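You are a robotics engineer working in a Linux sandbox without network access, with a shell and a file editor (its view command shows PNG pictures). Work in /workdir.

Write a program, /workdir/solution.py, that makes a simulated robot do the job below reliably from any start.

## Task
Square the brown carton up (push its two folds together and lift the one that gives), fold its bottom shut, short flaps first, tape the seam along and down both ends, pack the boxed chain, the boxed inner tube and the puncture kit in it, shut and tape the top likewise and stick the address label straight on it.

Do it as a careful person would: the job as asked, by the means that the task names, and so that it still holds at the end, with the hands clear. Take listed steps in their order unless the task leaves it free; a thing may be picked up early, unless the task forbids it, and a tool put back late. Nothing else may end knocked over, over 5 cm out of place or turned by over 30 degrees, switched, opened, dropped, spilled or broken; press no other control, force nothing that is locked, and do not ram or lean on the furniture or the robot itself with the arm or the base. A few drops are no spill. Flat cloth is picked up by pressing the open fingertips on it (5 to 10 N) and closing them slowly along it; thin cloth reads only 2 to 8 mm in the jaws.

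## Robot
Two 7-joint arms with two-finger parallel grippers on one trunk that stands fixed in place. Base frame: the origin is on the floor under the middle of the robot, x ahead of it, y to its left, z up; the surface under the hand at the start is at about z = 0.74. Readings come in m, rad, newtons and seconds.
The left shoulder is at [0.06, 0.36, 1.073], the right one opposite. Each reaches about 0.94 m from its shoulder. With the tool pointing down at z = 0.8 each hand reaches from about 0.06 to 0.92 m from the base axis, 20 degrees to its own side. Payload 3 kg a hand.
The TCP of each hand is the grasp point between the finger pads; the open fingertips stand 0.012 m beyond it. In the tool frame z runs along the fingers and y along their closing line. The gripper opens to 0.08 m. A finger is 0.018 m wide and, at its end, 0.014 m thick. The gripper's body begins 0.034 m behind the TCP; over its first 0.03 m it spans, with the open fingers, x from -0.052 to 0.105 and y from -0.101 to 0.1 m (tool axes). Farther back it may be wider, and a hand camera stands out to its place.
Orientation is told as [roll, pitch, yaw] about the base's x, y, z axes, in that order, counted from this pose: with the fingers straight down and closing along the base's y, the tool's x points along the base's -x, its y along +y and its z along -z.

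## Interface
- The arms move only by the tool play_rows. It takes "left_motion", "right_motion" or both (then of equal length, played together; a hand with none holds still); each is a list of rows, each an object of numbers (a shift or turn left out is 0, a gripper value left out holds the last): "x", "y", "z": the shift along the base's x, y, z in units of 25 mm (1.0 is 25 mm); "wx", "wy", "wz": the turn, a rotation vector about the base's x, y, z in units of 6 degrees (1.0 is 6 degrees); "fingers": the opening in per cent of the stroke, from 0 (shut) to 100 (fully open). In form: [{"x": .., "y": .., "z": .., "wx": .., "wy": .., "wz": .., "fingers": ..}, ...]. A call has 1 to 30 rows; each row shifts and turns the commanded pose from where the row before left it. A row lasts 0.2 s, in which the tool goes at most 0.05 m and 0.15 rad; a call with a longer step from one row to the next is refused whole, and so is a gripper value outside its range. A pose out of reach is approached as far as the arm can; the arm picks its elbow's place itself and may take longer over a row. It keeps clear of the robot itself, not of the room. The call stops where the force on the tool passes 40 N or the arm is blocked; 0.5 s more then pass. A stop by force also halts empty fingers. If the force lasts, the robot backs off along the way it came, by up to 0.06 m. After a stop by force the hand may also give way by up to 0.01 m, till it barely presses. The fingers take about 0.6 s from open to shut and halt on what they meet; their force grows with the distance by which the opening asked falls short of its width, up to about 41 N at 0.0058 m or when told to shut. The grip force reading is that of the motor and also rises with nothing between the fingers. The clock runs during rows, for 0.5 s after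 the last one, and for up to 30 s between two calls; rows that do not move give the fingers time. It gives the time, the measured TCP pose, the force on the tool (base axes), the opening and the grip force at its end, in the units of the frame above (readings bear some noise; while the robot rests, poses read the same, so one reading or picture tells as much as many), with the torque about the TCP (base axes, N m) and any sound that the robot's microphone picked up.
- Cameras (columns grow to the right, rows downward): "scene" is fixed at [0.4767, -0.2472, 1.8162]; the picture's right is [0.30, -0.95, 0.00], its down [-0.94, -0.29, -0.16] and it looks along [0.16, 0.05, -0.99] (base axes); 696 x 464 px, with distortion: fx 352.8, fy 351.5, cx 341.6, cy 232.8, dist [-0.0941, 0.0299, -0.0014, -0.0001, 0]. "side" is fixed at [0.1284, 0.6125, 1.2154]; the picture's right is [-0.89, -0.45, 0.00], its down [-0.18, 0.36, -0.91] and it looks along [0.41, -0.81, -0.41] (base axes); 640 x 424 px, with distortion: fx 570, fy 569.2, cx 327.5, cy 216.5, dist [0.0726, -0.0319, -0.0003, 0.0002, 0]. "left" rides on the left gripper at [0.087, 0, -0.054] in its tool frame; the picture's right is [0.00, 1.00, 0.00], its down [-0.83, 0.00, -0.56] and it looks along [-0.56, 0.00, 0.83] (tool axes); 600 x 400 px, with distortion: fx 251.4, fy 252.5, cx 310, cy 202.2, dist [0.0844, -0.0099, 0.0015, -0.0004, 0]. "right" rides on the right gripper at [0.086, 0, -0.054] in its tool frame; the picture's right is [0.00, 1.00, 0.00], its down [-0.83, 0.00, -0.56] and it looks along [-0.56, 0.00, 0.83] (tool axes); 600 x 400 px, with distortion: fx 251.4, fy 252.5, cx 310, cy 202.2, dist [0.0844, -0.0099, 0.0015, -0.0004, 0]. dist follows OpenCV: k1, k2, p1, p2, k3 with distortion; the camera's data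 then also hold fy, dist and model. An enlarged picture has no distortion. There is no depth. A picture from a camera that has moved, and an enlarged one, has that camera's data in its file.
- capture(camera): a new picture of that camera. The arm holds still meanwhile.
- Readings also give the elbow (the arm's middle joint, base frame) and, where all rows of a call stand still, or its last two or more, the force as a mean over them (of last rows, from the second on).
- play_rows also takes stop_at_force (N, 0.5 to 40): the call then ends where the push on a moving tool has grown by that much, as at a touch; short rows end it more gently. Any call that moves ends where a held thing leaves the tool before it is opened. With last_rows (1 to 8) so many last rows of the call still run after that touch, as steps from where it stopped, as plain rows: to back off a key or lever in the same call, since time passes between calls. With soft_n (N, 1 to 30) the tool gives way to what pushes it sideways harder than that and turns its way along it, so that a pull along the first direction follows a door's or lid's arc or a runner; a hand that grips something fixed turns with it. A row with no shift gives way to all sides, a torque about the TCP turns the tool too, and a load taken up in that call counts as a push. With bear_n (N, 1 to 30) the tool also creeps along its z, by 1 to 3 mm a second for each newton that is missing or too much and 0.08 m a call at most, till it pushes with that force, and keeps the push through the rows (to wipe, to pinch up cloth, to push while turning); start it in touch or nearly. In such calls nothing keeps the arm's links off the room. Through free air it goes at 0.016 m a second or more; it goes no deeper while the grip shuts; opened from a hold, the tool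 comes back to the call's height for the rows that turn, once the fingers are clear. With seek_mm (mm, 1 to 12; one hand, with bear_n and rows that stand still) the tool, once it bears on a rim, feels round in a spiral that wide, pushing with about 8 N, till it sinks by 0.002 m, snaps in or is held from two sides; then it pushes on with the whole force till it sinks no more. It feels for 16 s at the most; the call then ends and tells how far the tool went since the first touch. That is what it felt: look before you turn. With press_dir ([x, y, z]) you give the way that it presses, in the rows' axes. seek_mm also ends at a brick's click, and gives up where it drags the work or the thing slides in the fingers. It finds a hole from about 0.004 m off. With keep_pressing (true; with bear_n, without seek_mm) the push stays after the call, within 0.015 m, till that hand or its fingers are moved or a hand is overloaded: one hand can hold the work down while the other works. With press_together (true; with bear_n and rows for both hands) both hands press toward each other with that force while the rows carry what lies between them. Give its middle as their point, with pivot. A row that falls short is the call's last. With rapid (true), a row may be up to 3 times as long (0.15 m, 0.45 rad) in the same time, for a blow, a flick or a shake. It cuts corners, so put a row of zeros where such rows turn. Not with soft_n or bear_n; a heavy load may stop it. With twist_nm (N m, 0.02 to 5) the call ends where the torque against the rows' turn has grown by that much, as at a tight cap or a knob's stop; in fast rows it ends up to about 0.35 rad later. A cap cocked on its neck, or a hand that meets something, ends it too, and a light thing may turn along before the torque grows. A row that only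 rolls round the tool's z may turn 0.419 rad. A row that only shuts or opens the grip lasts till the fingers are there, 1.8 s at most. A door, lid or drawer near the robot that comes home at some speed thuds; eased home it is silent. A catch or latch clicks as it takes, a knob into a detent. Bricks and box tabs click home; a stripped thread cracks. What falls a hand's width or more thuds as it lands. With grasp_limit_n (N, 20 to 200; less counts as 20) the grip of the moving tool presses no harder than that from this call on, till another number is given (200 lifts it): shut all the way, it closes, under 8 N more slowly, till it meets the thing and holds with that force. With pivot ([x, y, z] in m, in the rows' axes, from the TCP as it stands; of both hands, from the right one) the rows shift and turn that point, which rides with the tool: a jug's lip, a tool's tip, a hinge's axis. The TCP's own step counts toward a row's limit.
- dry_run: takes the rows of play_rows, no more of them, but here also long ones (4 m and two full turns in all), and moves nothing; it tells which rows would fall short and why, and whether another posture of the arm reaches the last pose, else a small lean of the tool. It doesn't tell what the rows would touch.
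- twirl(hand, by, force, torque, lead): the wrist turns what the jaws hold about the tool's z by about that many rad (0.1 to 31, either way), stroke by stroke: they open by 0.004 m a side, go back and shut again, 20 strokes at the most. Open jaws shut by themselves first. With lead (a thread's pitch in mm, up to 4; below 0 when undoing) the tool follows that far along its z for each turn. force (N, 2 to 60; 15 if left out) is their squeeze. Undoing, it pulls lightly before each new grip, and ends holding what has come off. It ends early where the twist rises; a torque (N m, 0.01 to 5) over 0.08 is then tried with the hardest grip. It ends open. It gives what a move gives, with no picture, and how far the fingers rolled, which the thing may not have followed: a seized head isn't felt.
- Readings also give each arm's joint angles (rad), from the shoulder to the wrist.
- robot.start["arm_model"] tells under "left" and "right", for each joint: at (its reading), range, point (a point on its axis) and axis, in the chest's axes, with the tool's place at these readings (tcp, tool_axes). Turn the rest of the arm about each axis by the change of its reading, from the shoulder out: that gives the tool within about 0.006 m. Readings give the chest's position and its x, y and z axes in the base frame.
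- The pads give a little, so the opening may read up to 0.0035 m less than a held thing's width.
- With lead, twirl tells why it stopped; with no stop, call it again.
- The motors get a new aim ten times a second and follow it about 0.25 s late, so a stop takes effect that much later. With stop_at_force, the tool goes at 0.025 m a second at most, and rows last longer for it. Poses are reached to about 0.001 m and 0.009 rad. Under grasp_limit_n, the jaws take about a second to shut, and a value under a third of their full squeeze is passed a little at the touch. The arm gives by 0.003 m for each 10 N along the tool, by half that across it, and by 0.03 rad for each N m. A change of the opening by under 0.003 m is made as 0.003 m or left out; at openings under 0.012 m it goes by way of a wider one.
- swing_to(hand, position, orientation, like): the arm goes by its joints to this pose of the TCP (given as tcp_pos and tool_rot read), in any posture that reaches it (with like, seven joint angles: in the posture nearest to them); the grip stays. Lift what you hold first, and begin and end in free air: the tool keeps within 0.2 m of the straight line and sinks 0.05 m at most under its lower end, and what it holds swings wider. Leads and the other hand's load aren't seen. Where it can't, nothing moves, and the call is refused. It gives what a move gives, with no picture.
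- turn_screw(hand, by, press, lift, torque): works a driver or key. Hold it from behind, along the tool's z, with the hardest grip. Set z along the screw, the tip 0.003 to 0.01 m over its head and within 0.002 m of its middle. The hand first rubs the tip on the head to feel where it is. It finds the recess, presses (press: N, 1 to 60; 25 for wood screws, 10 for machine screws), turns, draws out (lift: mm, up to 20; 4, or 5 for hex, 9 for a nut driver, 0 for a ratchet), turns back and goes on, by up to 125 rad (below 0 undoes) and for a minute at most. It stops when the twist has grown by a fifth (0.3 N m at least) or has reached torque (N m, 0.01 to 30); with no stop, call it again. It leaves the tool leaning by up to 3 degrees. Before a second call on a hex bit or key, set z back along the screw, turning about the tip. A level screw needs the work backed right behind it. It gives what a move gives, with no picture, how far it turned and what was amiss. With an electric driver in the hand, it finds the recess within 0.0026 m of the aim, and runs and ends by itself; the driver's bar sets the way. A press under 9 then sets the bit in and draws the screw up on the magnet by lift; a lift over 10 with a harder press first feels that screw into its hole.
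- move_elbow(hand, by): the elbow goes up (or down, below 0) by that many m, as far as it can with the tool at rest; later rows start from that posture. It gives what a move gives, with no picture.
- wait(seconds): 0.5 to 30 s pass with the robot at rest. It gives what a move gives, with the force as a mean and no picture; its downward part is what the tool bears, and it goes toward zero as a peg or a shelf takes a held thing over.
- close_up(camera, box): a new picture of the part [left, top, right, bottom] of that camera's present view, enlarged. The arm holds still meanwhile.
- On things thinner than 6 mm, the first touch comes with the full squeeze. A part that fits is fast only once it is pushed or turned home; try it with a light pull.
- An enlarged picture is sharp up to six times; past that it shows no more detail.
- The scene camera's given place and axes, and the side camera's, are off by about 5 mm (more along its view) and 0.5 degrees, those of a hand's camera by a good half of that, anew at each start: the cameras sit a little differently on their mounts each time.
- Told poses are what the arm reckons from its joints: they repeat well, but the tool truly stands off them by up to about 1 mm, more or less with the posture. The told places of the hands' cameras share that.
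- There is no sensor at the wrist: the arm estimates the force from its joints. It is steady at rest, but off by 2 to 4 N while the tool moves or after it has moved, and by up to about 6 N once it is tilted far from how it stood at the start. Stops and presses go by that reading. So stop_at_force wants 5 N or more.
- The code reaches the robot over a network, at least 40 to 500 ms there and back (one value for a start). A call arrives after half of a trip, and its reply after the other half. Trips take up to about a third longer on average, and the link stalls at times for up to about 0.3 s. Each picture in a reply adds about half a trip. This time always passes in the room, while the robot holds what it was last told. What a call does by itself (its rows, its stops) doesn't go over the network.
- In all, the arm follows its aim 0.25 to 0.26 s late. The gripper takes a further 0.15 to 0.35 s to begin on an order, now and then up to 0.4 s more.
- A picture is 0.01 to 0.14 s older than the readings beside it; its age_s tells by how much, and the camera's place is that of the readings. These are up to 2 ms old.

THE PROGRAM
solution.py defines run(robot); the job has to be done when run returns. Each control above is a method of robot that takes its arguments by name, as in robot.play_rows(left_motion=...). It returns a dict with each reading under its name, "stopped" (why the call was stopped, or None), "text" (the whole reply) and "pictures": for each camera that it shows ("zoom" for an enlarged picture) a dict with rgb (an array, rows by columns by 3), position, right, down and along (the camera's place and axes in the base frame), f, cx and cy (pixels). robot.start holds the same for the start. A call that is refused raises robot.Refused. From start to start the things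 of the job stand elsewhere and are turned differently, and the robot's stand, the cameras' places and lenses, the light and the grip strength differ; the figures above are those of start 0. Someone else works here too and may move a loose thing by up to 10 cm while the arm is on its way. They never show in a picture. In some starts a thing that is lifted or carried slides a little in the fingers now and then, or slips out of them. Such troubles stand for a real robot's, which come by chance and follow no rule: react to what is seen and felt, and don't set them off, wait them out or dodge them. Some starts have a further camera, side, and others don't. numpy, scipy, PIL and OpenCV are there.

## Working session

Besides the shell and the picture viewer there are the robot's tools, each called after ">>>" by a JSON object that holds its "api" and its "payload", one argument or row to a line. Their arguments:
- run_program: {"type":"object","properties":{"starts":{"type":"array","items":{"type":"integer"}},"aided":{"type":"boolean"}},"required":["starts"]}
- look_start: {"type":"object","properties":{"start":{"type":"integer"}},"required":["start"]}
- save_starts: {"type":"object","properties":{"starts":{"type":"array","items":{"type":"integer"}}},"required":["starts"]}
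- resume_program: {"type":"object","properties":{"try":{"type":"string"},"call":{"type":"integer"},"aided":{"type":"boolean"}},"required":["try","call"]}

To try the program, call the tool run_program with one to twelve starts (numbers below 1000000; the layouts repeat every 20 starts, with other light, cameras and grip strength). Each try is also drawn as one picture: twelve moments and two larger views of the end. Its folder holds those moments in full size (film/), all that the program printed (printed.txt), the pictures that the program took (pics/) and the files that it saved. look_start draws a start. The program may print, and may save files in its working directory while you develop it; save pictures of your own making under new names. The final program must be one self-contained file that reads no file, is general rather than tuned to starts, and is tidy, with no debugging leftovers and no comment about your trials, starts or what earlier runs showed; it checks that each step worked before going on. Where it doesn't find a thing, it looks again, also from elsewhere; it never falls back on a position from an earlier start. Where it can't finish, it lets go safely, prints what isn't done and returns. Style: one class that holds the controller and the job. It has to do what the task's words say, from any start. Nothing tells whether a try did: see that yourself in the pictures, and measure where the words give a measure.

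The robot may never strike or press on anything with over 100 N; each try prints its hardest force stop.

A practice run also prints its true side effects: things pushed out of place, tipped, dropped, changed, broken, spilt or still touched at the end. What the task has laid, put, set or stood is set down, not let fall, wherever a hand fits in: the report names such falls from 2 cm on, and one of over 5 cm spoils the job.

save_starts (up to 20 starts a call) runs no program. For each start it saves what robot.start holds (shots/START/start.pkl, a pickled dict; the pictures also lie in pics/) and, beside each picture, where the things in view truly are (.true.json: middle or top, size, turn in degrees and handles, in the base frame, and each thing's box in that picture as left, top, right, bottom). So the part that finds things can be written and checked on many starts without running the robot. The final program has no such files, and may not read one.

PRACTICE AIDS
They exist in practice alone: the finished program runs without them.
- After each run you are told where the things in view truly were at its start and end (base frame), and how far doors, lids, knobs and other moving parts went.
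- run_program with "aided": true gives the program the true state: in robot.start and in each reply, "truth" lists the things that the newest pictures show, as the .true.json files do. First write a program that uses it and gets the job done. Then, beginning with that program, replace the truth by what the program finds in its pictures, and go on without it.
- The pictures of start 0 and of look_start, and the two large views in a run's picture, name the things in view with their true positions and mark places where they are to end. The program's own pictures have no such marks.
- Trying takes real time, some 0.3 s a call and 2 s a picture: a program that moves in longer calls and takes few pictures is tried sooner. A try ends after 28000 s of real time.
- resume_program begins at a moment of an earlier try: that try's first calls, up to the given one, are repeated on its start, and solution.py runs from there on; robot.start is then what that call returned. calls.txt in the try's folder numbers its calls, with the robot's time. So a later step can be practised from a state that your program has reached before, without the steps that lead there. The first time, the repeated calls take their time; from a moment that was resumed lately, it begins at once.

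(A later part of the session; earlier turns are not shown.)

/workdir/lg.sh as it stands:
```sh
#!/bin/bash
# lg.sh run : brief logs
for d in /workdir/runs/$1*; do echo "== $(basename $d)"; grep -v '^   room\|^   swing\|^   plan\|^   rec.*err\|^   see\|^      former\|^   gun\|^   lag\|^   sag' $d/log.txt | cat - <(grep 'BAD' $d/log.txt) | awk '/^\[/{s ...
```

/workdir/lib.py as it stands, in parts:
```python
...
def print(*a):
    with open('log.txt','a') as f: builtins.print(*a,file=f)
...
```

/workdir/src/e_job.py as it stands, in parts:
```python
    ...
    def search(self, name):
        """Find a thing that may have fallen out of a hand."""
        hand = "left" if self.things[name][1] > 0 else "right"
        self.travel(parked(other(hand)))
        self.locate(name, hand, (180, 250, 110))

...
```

```bash
cd /workdir; ./lg.sh 070 170 | grep -v "packed True\|tape True"
```

```text
== 070_start20
[5] text 124 travel: right row 13: joint 3, 7 at its end (1 is at the shoulder); short by 0.001 m and 0.087 rad)
[5] text 125 travel: right row 1: joint 3, 7 at its end (1 is at the shoulder); short by 0.001 m and 0.105 rad)
[5] text 126 travel: right row 1: joint 3, 7 at its end (1 is at the shoulder); short by 0.001 m and 0.105 rad)
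[5] text 127 travel: right row 1: joint 3, 7 at its end (1 is at the shoulder); short by 0.002 m and 0.105 rad)
[5] text 128 travel: right row 1: joint 3, 7 at its end (1 is at the shoulder); short by 0.002 m and 0.105 rad)
[5] text 129 travel: right row 1: joint 3, 7 at its end (1 is at the shoulder); short by 0.002 m and 0.105 rad)
[15] text 314 travel: right row 13: joint 3, 7 at its end (1 is at the shoulder); short by 0.003 m and 0.122 rad)
[15] text 315 travel: right row 1: joint 3, 7 at its end (1 is at the shoulder); short by 0.002 m and 0.087 rad)
[15] text 316 travel: right row 1: joint 3, 7 at its end (1 is at the shoulder); short by 0.002 m and 0.087 rad)
[15] text 317 travel: right row 1: joint 3, 7 at its end (1 is at the shoulder); short by 0.003 m and 0.052 rad)
[15] text 318 travel: right row 1: joint 3, 7 at its end (1 is at the shoulder); short by 0.003 m and 0.052 rad)
[15] text 319 travel: right row 1: joint 3, 7 at its end (1 is at the shoulder); short by 0.006 m and 0.105 rad)
[17] ~moved boxed chain [0.664, -0.197, 0.801] y64.0 -> [0.653, -0.192, 0.801] y62.0 t0 call 352
[17] ~moved boxed inner tube [0.668, -0.198, 0.766] y-117.0 -> [0.656, -0.193, 0.766] y-118.0 t0 call 352
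[17] label (array([ 2., -37.]), np.float64(0.0)) [0.637, -0.225, 0.835] -118.0 0
[17] label (array([ -1., -36.]), np.float64(1.7)) [0.637, -0.225, 0.835] -118.0 0
[17] END call 368 t893 real 1290
[17] see[90] inverted r0.018 (0.561,-0.138,11.6) [92 92 36 52 -3] q0.30 dguess [ 1 -1 1] | err [1.4 0.2 0.6] true [90. 92. 53. 52. -3.] BAD 14s
== 070_start22
[10] SLIDE 187 puncture kit [-2.3 0.3 10. 38.9] -> [-2.8 0.4 14.7 38.6] yaw 74.0 tilt 28
[17] label (array([ -3., -38.]), np.float64(0.0)) [0.618, -0.2, 0.835] -105.0 0
[17] label (array([ -4., -38.]), np.float64(0.0)) [0.618, -0.2, 0.835] -105.0 0
[17] END call 346 t813 real 1261
== 070_start23
[5] text 146 travel: right row 12: joint 3, 7 at its end (1 is at the shoulder); short by 0.002 m and 0.14 rad)
[5] text 147 travel: right row 1: joint 3, 7 at its end (1 is at the shoulder); short by 0.001 m and 0.14 rad)
[5] text 148 travel: right row 1: joint 3, 7 at its end (1 is at the shoulder); short by 0.002 m and 0.122 rad)
[5] text 149 travel: right row 1: joint 3, 7 at its end (1 is at the shoulder); short by 0.002 m and 0.122 rad)
[5] text 150 travel: right row 1: joint 3, 7 at its end (1 is at the shoulder); short by 0.002 m and 0.122 rad)
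[5] text 151 travel: right row 1: joint 3, 7 at its end (1 is at the shoulder); short by 0.002 m and 0.122 rad)
[11] SLIDE 253 boxed inner tube [-3.1 0.3 21.3 44.2] -> [-5.7 0.4 24.8 44.2] yaw -100.0 tilt 1
[14] ~moved boxed chain [0.602, -0.132, 0.801] y-101.0 -> [0.602, -0.15, 0.801] y-99.0 t0 call 293
[14] ~moved boxed inner tube [0.604, -0.133, 0.766] y-101.0 -> [0.604, -0.151, 0.766] y-99.0 t0 call 293
[14] ~moved puncture kit [0.531, -0.12, 0.759] y-101.0 -> [0.531, -0.14, 0.759] y-100.0 t0 call 293
[14] ~moved boxed chain [0.602, -0.15, 0.801] y-99.0 -> [0.605, -0.133, 0.801] y-99.0 t0 call 296
[14] ~moved boxed inner tube [0.604, -0.151, 0.766] y-99.0 -> [0.607, -0.134, 0.766] y-99.0 t0 call 296
[14] ~moved puncture kit [0.531, -0.14, 0.759] y-100.0 -> [0.534, -0.124, 0.759] y-99.0 t0 call 296
[14] FAIL the long flaps did not stay in ['__call__:1740', 'f:1856', 'fold_long_top_flaps:1355', 'set_long_flaps:1336']
[17] label (array([ -7., -34.]), np.float64(0.6)) [0.593, -0.166, 0.835] -96.0 0
[17] label (array([ -7., -35.]), np.float64(0.0)) [0.593, -0.166, 0.835] -96.0 0
[17] END call 408 t979 real 1369
[17] see[185] on end r0.018 (0.636,-0.062,-5.0) [90 90 90 90 0] q0.31 dguess [2 6 0] | err [1.1 5.8 0.2] true [nan nan nan nan -3.] BAD 5s
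[17] see[303] upright r0.018 (0.603,-0.137,-8.1) [88 88 6 43 0] q0.28 dguess [ 3 -4 2] | err [ 1.6 -1.7 0.9] true [ 88. 82. -79. 37. -3.] BAD 3s
[17] see[310] upright r0.018 (0.603,-0.137,-8.1) [87 83 6 43 0] q0.30 dguess [0 0 0] | err [ 1.6 -1.7 0.9] true [ 88. 82. -79. 37. -3.] BAD 5s
[17] see[323] upright r0.018 (0.603,-0.131,-6.8) [88 88 46 45 0] q0.30 dguess [0 6 1] | err [1.1 0.1 1.2] true [88. 88. 37. 38. -2.] BAD 3s
== 070_start24
[5] text 128 travel: right row 13: joint 3, 7 at its end (1 is at the shoulder); short by 0.001 m and 0.122 rad)
[5] text 129 travel: right row 1: joint 3, 7 at its end (1 is at the shoulder); short by 0.002 m and 0.087 rad)
[5] text 130 travel: right row 1: joint 3, 7 at its end (1 is at the shoulder); short by 0.002 m and 0.087 rad)
[5] text 131 travel: right row 1: joint 3, 7 at its end (1 is at the shoulder); short by 0.003 m and 0.14 rad)
[5] text 132 travel: right row 1: joint 3, 7 at its end (1 is at the shoulder); short by 0.003 m and 0.14 rad)
[5] text 133 travel: right row 1: joint 3, 7 at its end (1 is at the shoulder); short by 0.004 m and 0.122 rad)
[15] text 318 travel: right row 14: joint 3, 7 at its end (1 is at the shoulder); short by 0.001 m and 0.105 rad)
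[17] label (array([ 4., -37.]), np.float64(-0.5)) [0.651, -0.19, 0.835] -111.0 0
[17] label (array([ 4., -37.]), np.float64(-1.1)) [0.651, -0.19, 0.835] -111.0 0
[17] END call 369 t877 real 1224
== 070_start25
[5] text 128 travel: right row 13: joint 3, 7 at its end (1 is at the shoulder); short by 0.001 m and 0.14 rad)
[5] text 129 travel: right row 1: joint 3, 7 at its end (1 is at the shoulder); short by 0.002 m and 0.105 rad)
[5] text 130 travel: right row 1: joint 3, 7 at its end (1 is at the shoulder); short by 0.003 m and 0.105 rad)
[5] text 131 travel: right row 1: joint 3, 7 at its end (1 is at the shoulder); short by 0.003 m and 0.105 rad)
[5] text 132 travel: right row 1: joint 3, 7 at its end (1 is at the shoulder); short by 0.003 m and 0.087 rad)
[5] text 133 travel: right row 1: joint 3, 7 at its end (1 is at the shoulder); short by 0.004 m and 0.087 rad)
[12] stop call 255 step: stopped in row 4 (left hand): the held thing left the tool; the commanded pose is now the measured one
[12] FAIL stopped in row 4 (left hand): the held thing left the tool; the commanded pose is now the ['__call__:1740', 'f:1856', 'pack:1583', 'put_in:1593', 'take:1372', '
[12] packed False (array([-300., 205., 17.]), 33, 0)
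[17] label (array([ 0., -37.]), np.float64(0.0)) [0.597, -0.175, 0.835] -118.0 0
[17] label (array([ 1., -37.]), np.float64(0.0)) [0.597, -0.175, 0.835] -118.0 0
[17] END call 395 t978 real 1455
[17] see[94] inverted r0.018 (0.573,-0.046,9.8) [92 92 36 52 0] q0.32 dguess [ 2 2 -1] | err [ 2.2 0.8 -0.2] true [91. 90. 52. 52. -3.] BAD 12s
== 070_start28
[5] text 112 travel: right row 9: joint 3, 7 at its end (1 is at the shoulder); short by 0.006 m and 0.07 rad)
[5] text 113 travel: right row 1: joint 3, 7 at its end (1 is at the shoulder); short by 0.01 m and 0.105 rad)
[5] text 114 travel: right row 1: joint 3, 7 at its end (1 is at the shoulder); short by 0.006 m and 0.14 rad)
[5] text 115 travel: right row 1: joint 3, 7 at its end (1 is at the shoulder); short by 0.006 m and 0.14 rad)
[5] text 116 travel: right row 1: joint 3, 7 at its end (1 is at the shoulder); short by 0.006 m and 0.14 rad)
[5] text 117 travel: right row 1: joint 3, 7 at its end (1 is at the shoulder); short by 0.005 m and 0.122 rad)
[5] text 118 travel: right row 1: joint 3, 7 at its end (1 is at the shoulder); short by 0.005 m and 0.122 rad)
[5] text 119 travel: right row 1: joint 3, 7 at its end (1 is at the shoulder); short by 0.005 m and 0.122 rad)
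[12] SLIDE 238 boxed chain [-2.9 -0.3 10.5 52. ] -> [-3.4 -0.3 15.3 51.7] yaw -111.0 tilt 1
[14] ~moved boxed chain [0.63, -0.04, 0.801] y-111.0 -> [0.625, -0.055, 0.801] y-110.0 t0 call 259
[14] ~moved boxed inner tube [0.631, -0.039, 0.766] y-111.0 -> [0.626, -0.055, 0.766] y-110.0 t0 call 259
[14] ~moved puncture kit [0.563, -0.017, 0.759] y-111.0 -> [0.558, -0.034, 0.759] y-111.0 t0 call 259
[15] NOT staying tape gun
[15] stop call 285 travel: stopped in row 9 (right hand): the held thing left the tool; the commanded pose is now the measured one
[15] FAIL stopped in row 9 (right hand): the held thing left the tool; the commanded pose is now the ['__call__:1740', 'f:1856', 'tape:1512', 'run_tape:1469', 'travel:667
[15] ~moved red tape gun [0.505, -0.467, 0.808] y-94.0 -> [0.527, -0.391, 0.769] y-89.0 t0 call 288
[15] tape False seam 0.01 [0.01 0.03 0.01 0.01 0.02 0.01]
[15] rec[317] tape gun None q0.29
[15] NOT staying tape gun
[17] label (array([ -1., -36.]), np.float64(0.6)) [0.609, -0.082, 0.835] -110.0 1
[17] label (array([ -1., -36.]), np.float64(0.6)) [0.609, -0.082, 0.835] -110.0 1
[17] END call 394 t942 real 1398
[17] see[151] on end r0.018 (0.588,-0.005,-7.8) [90 90 90 90 0] q0.30 dguess [0 5 0] | err [0.3 5.6 0.4] true [nan nan nan nan -2.] BAD 4s
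== 070_start29
[5] text 120 travel: right row 9: joint 5, 6 at its end (1 is at the shoulder); short by 0.011 m and 0.122 rad)
[5] text 121 travel: right row 1: joint 5, 6 at its end (1 is at the shoulder); short by 0.011 m and 0.122 rad)
[5] text 122 travel: right row 1: joint 5, 6 at its end (1 is at the shoulder); short by 0.005 m and 0.122 rad)
[5] text 123 travel: right row 1: joint 5, 6 at its end (1 is at the shoulder); short by 0.005 m and 0.122 rad)
[5] text 124 untwist: right row 1: joint 5, 6 at its end (1 is at the shoulder); short by 0.035 m and 0.0 rad)
[5] text 125 untwist: right row 1: joint 5, 6 at its end (1 is at the shoulder); short by 0.034 m and 0.0 rad)
[5] REFUSED swing_to it found no way there; nothing moved
[5] text 126 travel: right row 1: joint 5, 6 at its end (1 is at the shoulder); short by 0.005 m and 0.122 rad)
[5] text 127 travel: right row 1: joint 5, 6 at its end (1 is at the shoulder); short by 0.005 m and 0.122 rad)
[5] text 128 travel: right row 1: joint 5, 6 at its end (1 is at the shoulder); short by 0.005 m and 0.122 rad)
[5] text 129 travel: right row 1: joint 5, 6 at its end (1 is at the shoulder); short by 0.005 m and 0.122 rad)
[5] text 130 travel: right row 2: joint 5, 6 at its end (1 is at the shoulder); short by 0.021 m and 0.035 rad)
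[5] text 131 travel: right row 1: joint 5, 6 at its end (1 is at the shoulder); short by 0.021 m and 0.035 rad)
[5] text 132 travel: right row 1: joint 5, 6 at its end (1 is at the shoulder); short by 0.022 m and 0.035 rad)
[5] text 133 travel: right row 1: joint 5, 6 at its end (1 is at the shoulder); short by 0.023 m and 0.052 rad)
[5] text 134 untwist: right row 1: joint 5, 6 at its end (1 is at the shoulder); short by 0.03 m and 0.0 rad)
[5] text 135 untwist: right row 1: joint 5, 6 at its end (1 is at the shoulder); short by 0.029 m and 0.0 rad)
[5] REFUSED swing_to it found no way there; nothing moved
[5] text 136 travel: right row 1: joint 5, 6 at its end (1 is at the shoulder); short by 0.023 m and 0.052 rad)
[5] FAIL a pose is out of reach ['__call__:1740', 'f:1856', 'tape:1512', 'run_tape:1499', 'put_down:1388', 'travel:674', 'move:611']
[5] text 137 travel: right row 1: joint 5, 6 at its end (1 is at the shoulder); short by 0.008 m and 0.017 rad)
[5] text 138 travel: right row 1: joint 5, 6 at its end (1 is at the shoulder); short by 0.007 m and 0.017 rad)
[5] text 139 travel: right row 1: joint 5, 6 at its end (1 is at the shoulder); short by 0.028 m and 0.052 rad)
[5] text 140 travel: right row 1: joint 5, 6 at its end (1 is at the shoulder); short by 0.027 m and 0.052 rad)
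[5] text 141 travel: right row 1: joint 5, 6 at its end (1 is at the shoulder); short by 0.029 m and 0.052 rad)
[5] text 142 travel: right row 1: joint 5, 6 at its end (1 is at the shoulder); short by 0.029 m and 0.052 rad)
[5] text 143 untwist: right row 1: joint 5, 6 at its end (1 is at the shoulder); short by 0.03 m and 0.0 rad)
[5] text 144 untwist: right row 1: joint 5, 6 at its end (1 is at the shoulder); short by 0.03 m and 0.0 rad)
[5] REFUSED swing_to it found no way there; nothing moved
[5] text 145 travel: right row 1: joint 5, 6 at its end (1 is at the shoulder); short by 0.028 m and 0.052 rad)
[5] text 146 travel: right row 1: joint 5, 6 at its end (1 is at the shoulder); short by 0.009 m and 0.017 rad)
[5] text 147 travel: right row 1: joint 5, 6 at its end (1 is at the shoulder); short by 0.008 m and 0.017 rad)
[5] text 148 travel: right row 1: joint 5, 6 at its end (1 is at the shoulder); short by 0.026 m and 0.052 rad)
[5] text 149 travel: right row 1: joint 5, 6 at its end (1 is at the shoulder); short by 0.026 m and 0.052 rad)
[5] text 150 travel: right row 1: joint 5, 6 at its end (1 is at the shoulder); short by 0.028 m and 0.052 rad)
[5] text 151 travel: right row 1: joint 5, 6 at its end (1 is at the shoulder); short by 0.027 m and 0.052 rad)
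[5] text 152 untwist: right row 1: joint 5, 6 at its end (1 is at the shoulder); short by 0.03 m and 0.0 rad)
[5] text 153 untwist: right row 1: joint 5, 6 at its end (1 is at the shoulder); short by 0.03 m and 0.0 rad)
[5] REFUSED swing_to it found no way there; nothing moved
[5] text 154 travel: right row 1: joint 5, 6 at its end (1 is at the shoulder); short by 0.027 m and 0.052 rad)
[5] text 155 travel: right row 1: joint 5, 6 at its end (1 is at the shoulder); short by 0.009 m and 0.017 rad)
[5] text 156 travel: right row 1: joint 5, 6 at its end (1 is at the shoulder); short by 0.008 m and 0.017 rad)
[5] text 157 travel: right row 1: joint 5, 6 at its end (1 is at the shoulder); short by 0.03 m and 0.07 rad)
[5] text 158 travel: right row 1: joint 5, 6 at its end (1 is at the shoulder); short by 0.03 m and 0.07 rad)
[5] text 159 travel: right row 1: joint 5, 6 at its end (1 is at the shoulder); short by 0.03 m and 0.052 rad)
[5] text 160 travel: right row 1: joint 5, 6 at its end (1 is at the shoulder); short by 0.03 m and 0.052 rad)
[5] text 161 untwist: right row 1: joint 5, 6 at its end (1 is at the shoulder); short by 0.03 m and 0.0 rad)
[5] text 162 untwist: right row 1: joint 5, 6 at its end (1 is at the shoulder); short by 0.03 m and 0.0 rad)
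[5] REFUSED swing_to it found no way there; nothing moved
[5] text 163 travel: right row 1: joint 5, 6 at its end (1 is at the shoulder); short by 0.03 m and 0.052 rad)
[5] stop call 164 step: stopped in row 23 (right hand): the force on the tool changed by as much as was asked; the commanded pose now lies on the row's li
[5] ~moved red tape gun [0.372, -0.127, 0.867] y-88.0 -> [0.363, -0.092, 0.769] y-95.0 t0 call 165
[5] text 167 travel: right row 8: joint 5, 6 at its end (1 is at the shoulder); short by 0.017 m and 0.087 rad)
[5] text 168 travel: right row 1: joint 5, 6 at its end (1 is at the shoulder); short by 0.021 m and 0.105 rad)
[5] text 169 travel: right row 1: joint 5, 6 at its end (1 is at the shoulder); short by 0.021 m and 0.122 rad)
[5] text 170 travel: right row 1: joint 5, 6 at its end (1 is at the shoulder); short by 0.021 m and 0.122 rad)
[5] text 171 travel: right row 1: joint 5, 6 at its end (1 is at the shoulder); short by 0.022 m and 0.122 rad)
[5] text 172 travel: right row 1: joint 5, 6 at its end (1 is at the shoulder); short by 0.021 m and 0.122 rad)
[5] text 173 travel: right row 1: joint 5, 6 at its end (1 is at the shoulder); short by 0.024 m and 0.122 rad)
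[5] text 174 travel: right row 1: joint 5, 6 at its end (1 is at the shoulder); short by 0.024 m and 0.122 rad)
[5] text 175 untwist: right row 1: joint 5, 6 at its end (1 is at the shoulder); short by 0.028 m and 0.0 rad)
[5] text 176 untwist: right row 1: joint 5, 6 at its end (1 is at the shoulder); short by 0.028 m and 0.0 rad)
[6] rec[194] tape gun None q0.07
[6] rec[197] tape gun None q0.12
[6] rec[200] tape gun None q0.13
[6] rec[203] tape gun None q0.10
[6] FAIL the tape gun is not to be seen ['__call__:1740', 'f:1856', 'return_gun:1399', 'locate:1130']
[6] rec[214] tape gun None q0.08
[6] rec[217] tape gun None q0.11
[6] rec[220] tape gun None q0.15
[6] rec[223] tape gun None q0.10
[6] FAIL the tape gun is not to be seen ['__call__:1740', 'f:1856', 'return_gun:1399', 'locate:1130']
[6] rec[236] tape gun None q0.07
[6] rec[239] tape gun None q0.18
[6] rec[242] tape gun None q0.13
[6] rec[245] tape gun None q0.10
[6] FAIL the tape gun is not to be seen ['__call__:1740', 'f:1856', 'return_gun:1399', 'locate:1130']
[6] rec[256] tape gun None q0.08
[6] rec[259] tape gun None q0.12
[6] rec[262] tape gun None q0.13
[6] rec[265] tape gun None q0.10
[6] FAIL the tape gun is not to be seen ['__call__:1740', 'f:1856', 'return_gun:1399', 'locate:1130']
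[6] rec[276] tape gun None q0.07
[6] rec[279] tape gun None q0.12
[6] rec[282] tape gun None q0.13
[6] rec[285] tape gun None q0.10
[6] FAIL the tape gun is not to be seen ['__call__:1740', 'f:1856', 'return_gun:1399', 'locate:1130']
[15] rec[428] tape gun None q0.08
[15] rec[431] tape gun None q0.20
[15] rec[434] tape gun None q0.15
[15] rec[437] tape gun None q0.10
[15] FAIL the tape gun is not to be seen ['__call__:1740', 'f:1856', 'tape:1512', 'run_tape:1468', 'take_gun:1379', 'take:1362', 'locate:1130']
[15] tape False seam 0.02 [0.02 0.01 0.02 0.01 0.03 0.03]
[15] rec[457] tape gun None q0.18
[15] rec[460] tape gun None q0.15
[15] rec[463] tape gun None q0.11
[15] FAIL the tape gun is not to be seen ['__call__:1740', 'f:1856', 'tape:1511', 'search:1136', 'locate:1130']
[15] tape False seam 0.01 [0.01 0.01 0.03 0.03 0.02 0.01]
[15] rec[483] tape gun None q0.19
[15] rec[486] tape gun None q0.13
[15] rec[489] tape gun None q0.09
[15] FAIL the tape gun is not to be seen ['__call__:1740', 'f:1856', 'tape:1511', 'search:1136', 'locate:1130']
[15] tape False seam 0.02 [0.02 0.01 0.01 0.05 0.02 0.01]
[15] rec[509] tape gun None q0.12
[15] rec[512] tape gun None q0.15
[15] rec[515] tape gun None q0.09
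[15] FAIL the tape gun is not to be seen ['__call__:1740', 'f:1856', 'tape:1511', 'search:1136', 'locate:1130']
[15] tape False seam 0.02 [0.03 0.02 0.02 0.05 0. 0.03]
[15] rec[537] tape gun None q0.11
[15] rec[540] tape gun None q0.16
[15] rec[543] tape gun None q0.09
[15] FAIL the tape gun is not to be seen ['__call__:1740', 'f:1856', 'tape:1511', 'search:1136', 'locate:1130']
[15] END call 546 t1209 real 1590
== 070_start31
[5] text 135 travel: right row 11: joint 3, 7 at its end (1 is at the shoulder); short by 0.009 m and 0.105 rad)
[5] text 136 travel: right row 1: joint 3, 7 at its end (1 is at the shoulder); short by 0.008 m and 0.105 rad)
[5] text 137 travel: right row 1: joint 3, 7 at its end (1 is at the shoulder); short by 0.002 m and 0.122 rad)
[5] text 138 travel: right row 1: joint 3, 7 at its end (1 is at the shoulder); short by 0.002 m and 0.105 rad)
[5] text 139 travel: right row 1: joint 3, 7 at its end (1 is at the shoulder); short by 0.002 m and 0.105 rad)
[5] text 140 travel: right row 1: joint 3, 7 at its end (1 is at the shoulder); short by 0.002 m and 0.105 rad)
[5] text 141 travel: right row 1: joint 3, 7 at its end (1 is at the shoulder); short by 0.003 m and 0.105 rad)
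[5] text 142 travel: right row 1: joint 3, 7 at its end (1 is at the shoulder); short by 0.003 m and 0.105 rad)
[7] FAIL the carton did not turn ['__call__:1740', 'f:1856', 'turn_onto_end:1543', 'tumble:1267']
[11] SLIDE 262 boxed inner tube [-4.3 -0.6 19.9 44. ] -> [-6.6 -0.6 30.1 43.7] yaw -101.0 tilt 0
[11] stop call 265 put_in: stopped in row 5 (left hand): the force on the tool changed by as much as was asked; the commanded pose now lies on the row's line
[15] text 346 travel: right row 12: joint 3, 7 at its end (1 is at the shoulder); short by 0.001 m and 0.07 rad)
[15] text 347 travel: right row 1: joint 3, 7 at its end (1 is at the shoulder); short by 0.002 m and 0.105 rad)
[15] text 348 travel: right row 1: joint 3, 7 at its end (1 is at the shoulder); short by 0.002 m and 0.105 rad)
[15] text 349 travel: right row 1: joint 3, 7 at its end (1 is at the shoulder); short by 0.002 m and 0.105 rad)
[15] text 350 travel: right row 1: joint 3, 7 at its end (1 is at the shoulder); short by 0.003 m and 0.105 rad)
[15] text 351 travel: right row 1: joint 3, 7 at its end (1 is at the shoulder); short by 0.003 m and 0.087 rad)
[17] ~moved boxed chain [0.625, -0.107, 0.801] y-101.0 -> [0.612, -0.107, 0.801] y-103.0 t0 call 386
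[17] ~moved boxed inner tube [0.624, -0.107, 0.766] y-102.0 -> [0.611, -0.107, 0.766] y-104.0 t0 call 386
[17] ~moved puncture kit [0.549, -0.095, 0.759] y-101.0 -> [0.536, -0.093, 0.759] y-103.0 t0 call 386
[17] label (array([ 7., -38.]), np.float64(-1.7)) [0.605, -0.143, 0.835] -103.0 0
[17] label (array([ 6., -38.]), np.float64(-0.5)) [0.605, -0.143, 0.835] -103.0 0
[17] END call 402 t1039 real 1429
[17] see[174] on end r0.018 (0.588,-0.009,-2.2) [90 90 90 90 -1] q0.16 dguess [-23 1 2] | err [-61. 5.3 4.2] true [nan nan nan nan -3.] BAD 6s
== 070_start35
[5] text 118 travel: right row 13: joint 3, 7 at its end (1 is at the shoulder); short by 0.001 m and 0.122 rad)
[5] text 119 travel: right row 1: joint 3, 7 at its end (1 is at the shoulder); short by 0.002 m and 0.14 rad)
[5] text 120 travel: right row 1: joint 3, 7 at its end (1 is at the shoulder); short by 0.002 m and 0.14 rad)
[5] text 121 travel: right row 1: joint 3, 7 at its end (1 is at the shoulder); short by 0.002 m and 0.122 rad)
[5] text 122 travel: right row 1: joint 3, 7 at its end (1 is at the shoulder); short by 0.003 m and 0.122 rad)
[5] text 123 travel: right row 1: joint 3, 7 at its end (1 is at the shoulder); short by 0.003 m and 0.122 rad)
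[17] ~moved boxed chain [0.669, -0.223, 0.801] y66.0 -> [0.657, -0.22, 0.801] y64.0 t0 call 342
[17] ~moved boxed inner tube [0.672, -0.224, 0.766] y-114.0 -> [0.66, -0.221, 0.766] y-116.0 t0 call 342
[17] ~moved puncture kit [0.607, -0.195, 0.759] y65.0 -> [0.596, -0.19, 0.759] y63.0 t0 call 342
[17] label (array([ -5., -37.]), np.float64(0.0)) [0.639, -0.249, 0.835] -116.0 0
[17] label (array([ -5., -36.]), np.float64(0.0)) [0.639, -0.249, 0.835] -116.0 0
[17] END call 358 t978 real 1403
[17] see[85] inverted r0.018 (0.623,-0.121,-1.4) [92 92 53 34 0] q0.36 dguess [-1 -1 0] | err [-0.4 -0.9 -0.4] true [91. 89. 52. 52. -1.] BAD 4s
== 070_start37
[5] text 140 travel: right row 12: joint 3, 7 at its end (1 is at the shoulder); short by 0.001 m and 0.052 rad)
[5] text 141 travel: right row 1: joint 3, 7 at its end (1 is at the shoulder); short by 0.001 m and 0.105 rad)
[5] text 142 travel: right row 1: joint 3, 7 at its end (1 is at the shoulder); short by 0.002 m and 0.087 rad)
[5] text 143 travel: right row 1: joint 3, 7 at its end (1 is at the shoulder); short by 0.002 m and 0.087 rad)
[5] text 144 travel: right row 1: joint 3, 7 at its end (1 is at the shoulder); short by 0.002 m and 0.087 rad)
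[5] text 145 travel: right row 1: joint 3, 7 at its end (1 is at the shoulder); short by 0.002 m and 0.087 rad)
[10] ~moved puncture kit [0.642, 0.103, 0.756] y1.0 -> [0.667, 0.085, 0.756] y2.0 t0 call 216
[10] NOT staying puncture kit
[11] ~moved puncture kit [0.534, -0.168, 0.767] y-106.0 -> [0.552, -0.094, 0.767] y-104.0 t0 call 251
[17] text 377 travel: right row 16: the arm is stretched; short by 0.004 m and 0.017 rad)
[17] label (array([ -1., -38.]), np.float64(0.0)) [0.61, -0.146, 0.835] -105.0 0
[17] label (array([ -1., -37.]), np.float64(0.6)) [0.611, -0.146, 0.835] -105.0 0
[17] END call 405 t1019 real 1413
```

View /workdir/runs/070_start29/film.png

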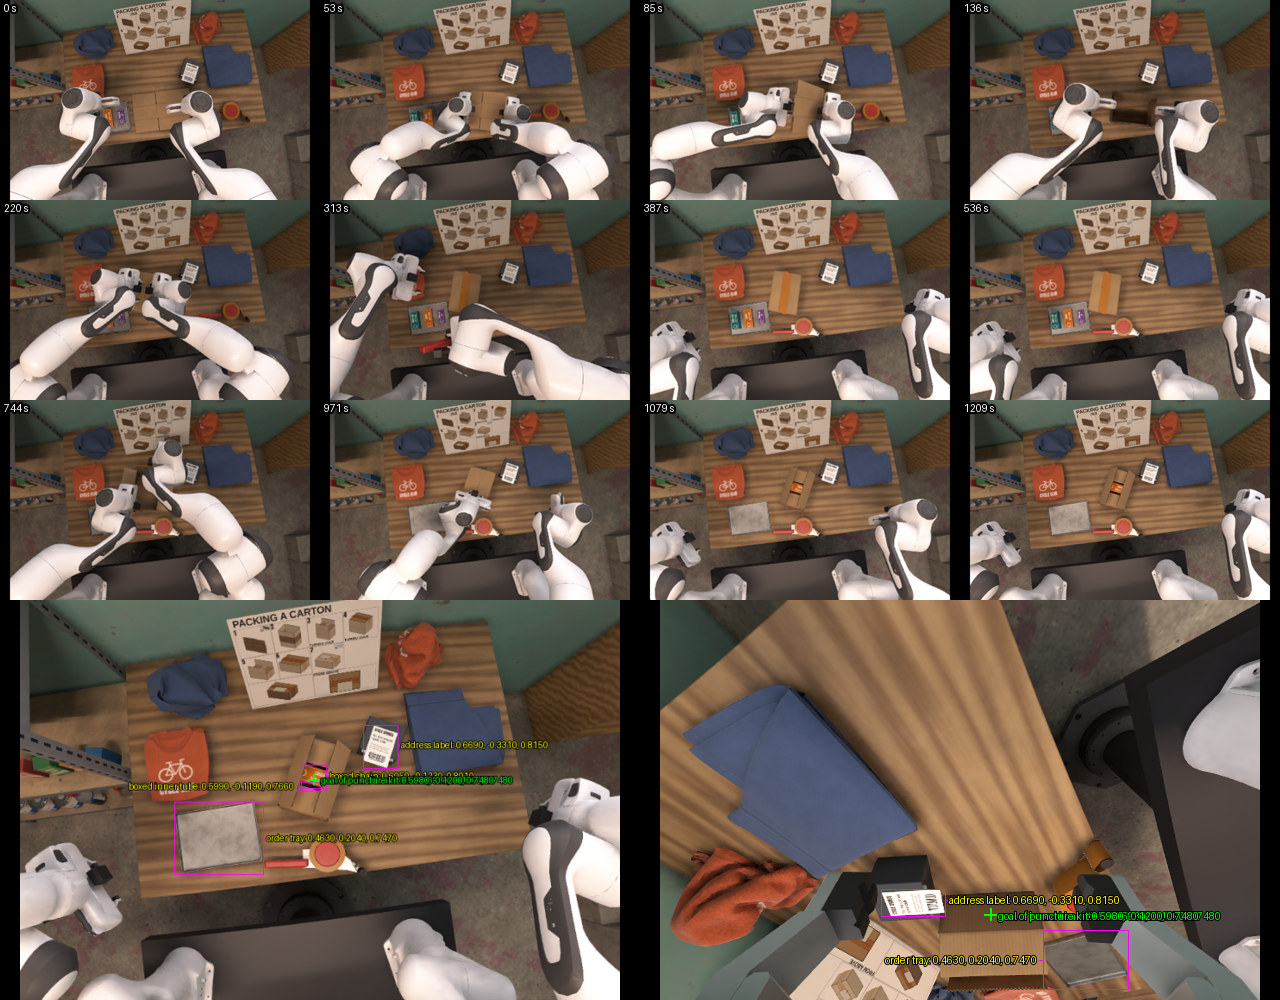

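```bash
cd /workdir && python3 - <<'E'
import glob,re
for d in sorted(glob.glob('runs/070_*'))+sorted(glob.glob('runs/062_*')):
    L=open(d+'/trace.txt').read().splitlines()
    for i,l in enumerate(L):
        if 'run_tape tape l p' in l and i+1<len(L) and ('travel run_tape r' in L[i+1] or 'travel put_down' in L[i+1]) and 'run_tape tape r p' in L[i-1]:
            f=lambda s:re.search(r'r p(\[.*?\]).*?q(\[.*?\])',s).groups()
            j=next((k for k in range(i,len(L)) if 'put_down run_tape' in L[k]),None)
            print(d[5:],L[i-1].split()[0],*f(L[i-1]),'| home',*(f(L[j]) if j and j-i<25 else ''))
E
cat kin.py | head -50
```

```text
070_start20 122 [ 0.334 -0.182  1.123] [-2.43  0.78  2.36  2.88  1.08  1.29  0.52] | home [ 0.442 -0.531  0.779] [-1.24  0.44  0.66  2.56 -1.03  0.37  1.9 ]
070_start20 312 [ 0.456 -0.097  1.052] [-1.53  0.76  1.95  2.66  2.34  0.43 -0.49] | home [ 0.442 -0.53   0.778] [-2.75 -0.44  2.55  2.62  0.65  0.15  0.73]
070_start22 110 [ 0.398 -0.042  1.122] [-1.67  0.7   2.22  2.71  1.83  0.66  0.1 ] | home [ 0.512 -0.5    0.78 ] [-1.14  0.56  0.71  2.39 -0.94  0.47  1.62]
070_start22 294 [ 0.41  -0.101  1.045] [-1.7   0.72  2.02  2.81  1.92  0.66 -0.15] | home [ 0.513 -0.499  0.778] [-2.53 -0.6   2.38  2.4   0.95  0.45  0.3 ]
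070_start23 144 [ 0.402 -0.045  1.121] [-1.22  1.52  1.84  2.85  0.52 -0.18  0.89] | home [ 0.594 -0.466  0.779] [-2.47 -0.77  2.33  2.14  0.97  0.66  0.77]
070_start23 354 [ 0.375 -0.103  1.046] [-0.42 -0.42  0.65  2.92  1.96  1.61  0.18] | home [ 0.593 -0.464  0.778] [-2.39 -0.84  2.25  2.13  1.06  0.72  0.72]
070_start24 126 [ 0.386 -0.071  1.122] [-1.51  1.14  2.04  2.78  1.41  0.33  0.27] | home [ 0.537 -0.504  0.778] [-2.51 -0.68  2.32  2.29  1.    0.59  0.51]
070_start24 316 [ 0.446 -0.075  1.048] [-1.6   0.51  1.97  2.71  2.1   0.82 -0.2 ] | home [ 0.536 -0.505  0.779] [-2.51 -0.68  2.32  2.3   1.    0.58  0.51]
070_start25 126 [ 0.346 -0.085  1.123] [-1.75  0.96  2.13  2.83  1.2   0.74  0.49] | home [ 0.389 -0.534  0.78 ] [-1.63  0.49  0.9   2.66 -1.24  0.42  1.91]
070_start25 343 [ 0.42  -0.038  1.047] [-0.27 -0.45  0.9   2.83  2.61  1.17  0.16] | home [ 0.388 -0.534  0.779] [-0.95  0.29  0.3   2.73 -0.78  0.16  1.61]
070_start28 110 [0.36  0.03  1.119] [-1.26  0.78  2.1   2.6   2.42  0.38 -0.46] | home [ 0.489 -0.435  0.78 ] [-2.5  -0.46  2.5   2.54  0.73  0.31  0.96]
070_start28 342 [0.408 0.031 1.049] [-0.12 -0.23  0.83  2.69  2.57  1.13  0.02] | home [ 0.49  -0.436  0.779] [-0.81  0.42  0.5   2.54 -0.71  0.3   1.96]
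070_start29 118 [0.353 0.016 1.119] [-1.5   0.68  2.28  2.7   2.5   0.55 -0.39] | home
070_start31 133 [0.381 0.011 1.122] [-0.99  1.49  1.75  2.83  0.17 -0.37  1.15] | home [ 0.514 -0.447  0.778] [-2.46 -0.56  2.41  2.42  0.93  0.46  0.72]
070_start31 344 [ 0.391 -0.062  1.05 ] [-1.31  1.39  1.75  2.71  1.86  0.14 -0.5 ] | home [ 0.514 -0.446  0.779] [-2.45 -0.57  2.38  2.41  0.99  0.52  0.66]
070_start35 116 [ 0.394 -0.116  1.122] [-2.04  0.74  2.31  2.8   1.46  0.87  0.37] | home [ 0.518 -0.578  0.778] [-2.61 -0.74  2.28  2.27  1.03  0.59  0.46]
070_start35 306 [ 0.462 -0.126  1.049] [-0.75 -0.46  0.99  2.84  2.28  1.51  0.23] | home [ 0.518 -0.579  0.78 ] [-2.56 -0.79  2.21  2.25  1.12  0.69  0.39]
070_start37 138 [ 0.402 -0.063  1.123] [-1.3   1.5   1.92  2.83  0.86 -0.1   0.63] | home [ 0.611 -0.543  0.779] [-2.57 -0.9   2.25  2.    1.03  0.77  0.55]
070_start37 350 [ 0.396 -0.05   1.048] [-0.28 -0.4   0.76  2.86  2.28  1.39  0.17] | home [ 0.613 -0.542  0.78 ] [-2.57 -0.9   2.25  2.    1.03  0.79  0.55]
062_start1 133 [ 0.423 -0.033  1.122] [ 0.22 -0.33  0.19  2.67  1.98  1.25  0.3 ] | home [ 0.614 -0.459  0.779] [-0.21  0.56  0.03  2.15 -0.03  0.44  1.7 ]
062_start1 346 [ 0.392 -0.099  1.049] [-1.74  0.71  2.01  2.84  1.73  0.77 -0.04] | home [ 0.615 -0.46   0.779] [-2.47 -0.82  2.32  2.07  0.97  0.71  1.04]
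062_start14 136 [ 0.384 -0.022  1.12 ] [-0.11 -0.5   0.58  2.76  2.08  1.36  0.39] | home [ 0.53  -0.48   0.779] [-0.68  0.46  0.35  2.4  -0.56  0.36  1.9 ]
062_start14 322 [ 0.375 -0.113  1.048] [-0.58 -0.59  0.83  2.98  2.1   1.7   0.26] | home [ 0.53  -0.481  0.778] [-2.46 -0.66  2.32  2.34  1.    0.56  0.78]
062_start16 119 [ 0.366 -0.162  1.123] [-2.05  0.85  2.1   2.79  1.03  1.1   0.55] | home [ 0.472 -0.584  0.779] [-2.65 -0.65  2.29  2.39  1.04  0.55  0.68]
062_start16 309 [ 0.422 -0.141  1.049] [-0.36 -0.41  0.53  2.92  2.08  1.46  0.16] | home [ 0.472 -0.584  0.779] [-0.93  0.43  0.35  2.45 -0.52  0.32  1.78]
062_start18 131 [0.35  0.031 1.12 ] [-1.21  0.86  2.04  2.61  2.45  0.39 -0.56] | home [ 0.462 -0.423  0.78 ] [-2.48 -0.41  2.5   2.6   0.89  0.32  0.97]
062_start18 309 [0.444 0.064 1.045] [-0.35 -0.05  1.09  2.54  2.68  1.01 -0.14] | home [ 0.463 -0.424  0.779] [-0.66  0.34  0.38  2.64 -0.61  0.22  2.08]
062_start19 120 [ 0.388 -0.002  1.12 ] [-1.41  0.76  2.12  2.63  1.95  0.48 -0.03] | home [ 0.531 -0.423  0.778] [-2.44 -0.56  2.45  2.4   0.84  0.42  0.77]
062_start19 298 [ 0.399 -0.058  1.044] [-1.24  1.5   1.45  2.94 -0.22 -0.35  1.27] | home [ 0.532 -0.424  0.778] [-0.84  0.52  0.6   2.39 -0.9   0.44  2.03]
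062_start7 137 [ 0.406 -0.134  1.121] [-1.81  1.04  2.07  2.82  1.24  0.57  0.44] | home [ 0.606 -0.566  0.78 ] [-2.6  -0.93  2.23  1.98  1.07  0.82  0.36]
062_start7 360 [ 0.413 -0.18   1.048] [ 0.33 -0.44 -0.3   2.95  1.86  1.19  0.1 ] | home [ 0.607 -0.564  0.779] [-0.14  0.61 -0.2   2.08  0.19  0.46  0.9 ]
062_start9 118 [0.356 0.017 1.122] [-0.04 -0.67  0.79  2.82  2.51  1.16  0.41] | home [ 0.391 -0.48   0.778] [-0.68  0.25  0.2   2.81 -0.53  0.1   1.75]
062_start9 296 [ 0.414 -0.027  1.048] [-1.44  0.56  1.99  2.73  2.49  0.76 -0.5 ] | home
import pickle,numpy as np
from lib import *
from builtins import print
M=pickle.load(open('/workdir/shots/14/start.pkl','rb'))['arm_model']
def fk(h,q):
    m=M[h]; R=np.eye(3); t=A(0,0,1.073); ax=[];pt=[]
    for a,p,d in zip(m['axis'],m['point'],np.asarray(q)-m['at']):
        a=unit(a); ax.append(R@a); pt.append(R@p+t); Q=Rot.from_rotvec(a*d).as_matrix(); t=t+R@(p-Q@p); R=R@Q
    p=R@m['tcp']+t; ax=np.array(ax); pt=np.array(pt)
    return p,R@np.array(m['tool_axes']).T,np.vstack([np.cross(ax,p-pt).T,ax.T]),pt
LO,HI=np.array(M['left']['range']).T
def ik(h,p,R,q,pull=.1,it=60,rest=None):
    q=np.array(q,float)
    for i in range(it):
        pp,RR,J,_=fk(h,q); e=np.r_[p-pp,Rot.from_matrix(R@RR.T).as_rotvec()]
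        Ji=J.T@np.linalg.inv(J@J.T+1e-4*np.eye(6)); g=np.exp(-(q-LO)/.3)-np.exp(-(HI-q)/.3)
        if rest is not None: g=g+.1*(rest-q)
        dq=Ji@e+(np.eye(7)-Ji@J)@g*pull*(i<it-8); dq*=min(1,.3/max(1e-9,abs(dq).max())); q=np.clip(q+dq,LO,HI)
    pp,RR,J,pt=fk(h,q); return q,np.linalg.norm(p-pp)+.2*Rot.from_matrix(R@RR.T).magnitude(),pt
def path(h,W,q0,tag='',pull=.1,rest=None):
    q=np.array(q0,float); print(tag,h)
    for i,w in enumerate(W):
        q,e,pt=ik(h,w[0],w[1],q,pull,80 if i==0 else 25,rest); mg=np.minimum(q-LO,HI-q)
        print('  ',np.round(q,2),f'e{e*1000:.1f} m{mg.min():.2f}(q{mg.argmin()+1}) elb',np.round(pt[3],2),'wr',np.round(pt[4],2))
```

```bash
cd /workdir && sed -n '/^\[7\]/,/^\[9\]/p' runs/070_start31/log.txt | cut -c1-190; awk '$1>=160 && $1<=172' runs/070_start31/trace.txt | sed 's/ q\[[^]]*\]//g; s/ [a-z][BTW][0-9-]*//g' | cut -c1-260
```

```text
[7] turn it onto its end call 163 t430 real 628
   room 1.00 
   see[174] on end r0.018 (0.588,-0.009,-2.2) [90 90 90 90 -1] q0.16 dguess [-23   1   2] | err [-61.    5.3   4.2] true [nan nan nan nan -3.] BAD 6s
      former inverted (0.612,-0.011,-4.7) q0.30
   FAIL the carton did not turn ['__call__:1740', 'f:1856', 'turn_onto_end:1543', 'tumble:1267']
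   see[181] inverted r0.018 (0.612,-0.011,-4.7) [90 90 90 90 -1] q0.30 dguess [0 0 0] | err [-0.8 -0.9 -0.7] true [90. 90. 90. 90. -3.] 4s
[7] turn it onto its end call 181 t475 real 679 retry
   room 1.00 
   swing 191 left -> [ 0.4 -0.1  0.   2.2  0.2  0.9 -0.9]
   see[194] on end r0.018 (0.610,-0.008,-6.1) [90 90 90 90  0] q0.29 dguess [-2  3 -1] | err [1.4 3.6 0.2] true [nan nan nan nan -3.] 12s
      former inverted (0.634,-0.034,-1.9) q0.17
[8] turn it upright call 194 t505 real 724
   see[205] upright r0.018 (0.642,-0.011,-4.7) [0 0 0 0 0] q0.28 dguess [2 1 1] | err [-0.2 -0.   1.3] true [ 0.  1.  0.  0. -3.] 6s
      former on end (0.622,-0.007,2.9) q0.15
[9] open the top call 205 t532 real 755
160 t427/624 play_rows travel return_gun r p[ 0.521 -0.434  1.018] F[-0.2, 0.2, -0.3] g0.0498 [('rton', [0.621, 0.068, 0.861], 176.0, 90)]
161 t428/625 play_rows travel return_gun r p[ 0.512 -0.447  1.018] F[-0.8, 0.4, 1.1] g0.0498 [('rton', [0.621, 0.068, 0.861], 176.0, 90)]
162 t430/626 play_rows travel return_gun r p[ 0.513 -0.447  0.919] F[-0.5, 0.9, 1.6] g0.0498 [('rton', [0.621, 0.068, 0.861], 176.0, 90)]
163 t0/627 capture locate return_gun [('rton', [0.621, 0.068, 0.861], 176.0, 90)]
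164 t438/634 play_rows travel tumble l p[0.625 0.105 1.093] F[2.2, -0.1, 3.0] g0.056 r p[ 0.605 -0.127  1.092] F[0.2, 1.1, 2.2] g0.056 [('rton', [0.621, 0.068, 0.861], 176.0, 90)]
165 t440/635 play_rows travel tumble l p[0.625 0.105 0.883] F[2.0, 0.8, 1.5] g0.056 r p[ 0.606 -0.127  0.882] F[-0.5, 2.0, 1.6] g0.056 [('rton', [0.621, 0.068, 0.861], 176.0, 90)]
166 t441/636 play_rows tumble turn_onto_end l p[0.624 0.098 0.865] F[0.1, -1.2, 1.4] g0.056 r p[ 0.606 -0.12   0.863] F[-0.5, 1.7, 1.5] g0.056 [('rton', [0.621, 0.068, 0.861], 176.0, 90)]
167 t443/638 play_rows squeeze tumble l p[0.624 0.082 0.864] F[1.9, 6.8, 3.4] g0.056 r p[ 0.608 -0.104  0.863] F[-1.4, -5.7, 1.7] g0.056 [('rton', [0.623, 0.066, 0.861], 176.0, 90)]
168 t449/644 play_rows tumble turn_onto_end l p[0.582 0.086 0.869] F[0.0, 8.3, 1.7] g0.056 r p[ 0.565 -0.101  0.868] F[-0.9, -6.4, 0.8] g0.056 [('rton', [0.613, 0.067, 0.891], 176.0, 89)]
169 t451/645 play_rows tumble turn_onto_end l p[0.582 0.085 0.857] F[-2.2, 8.0, 4.0] g0.056 r p[ 0.565 -0.1    0.856] F[-0.6, -6.9, 2.3] g0.0557 [('rton', [0.622, 0.066, 0.861], 176.0, 90)]
170 t452/647 play_rows tumble turn_onto_end l p[0.583 0.108 0.857] F[1.2, -0.3, 1.2] g0.056 r p[ 0.564 -0.124  0.855] F[0.8, 0.1, 1.5] g0.056 [('rton', [0.621, 0.066, 0.861], 176.0, 90)]
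171 t456/649 play_rows travel watch l p[0.549 0.127 1.107] F[-2.5, 0.8, -0.6] g0.0801 r p[ 0.675 -0.148  1.108] F[-0.1, 1.3, -0.4] g0.0798 [('rton', [0.621, 0.066, 0.861], 176.0, 90)]
172 t457/650 play_rows travel watch l p[0.549 0.127 1.107] F[-2.9, 0.0, -0.2] g0.0801 r p[ 0.676 -0.148  1.108] F[0.0, 1.3, -0.2] g0.0798 [('rton', [0.621, 0.066, 0.861], 176.0, 90)]
```

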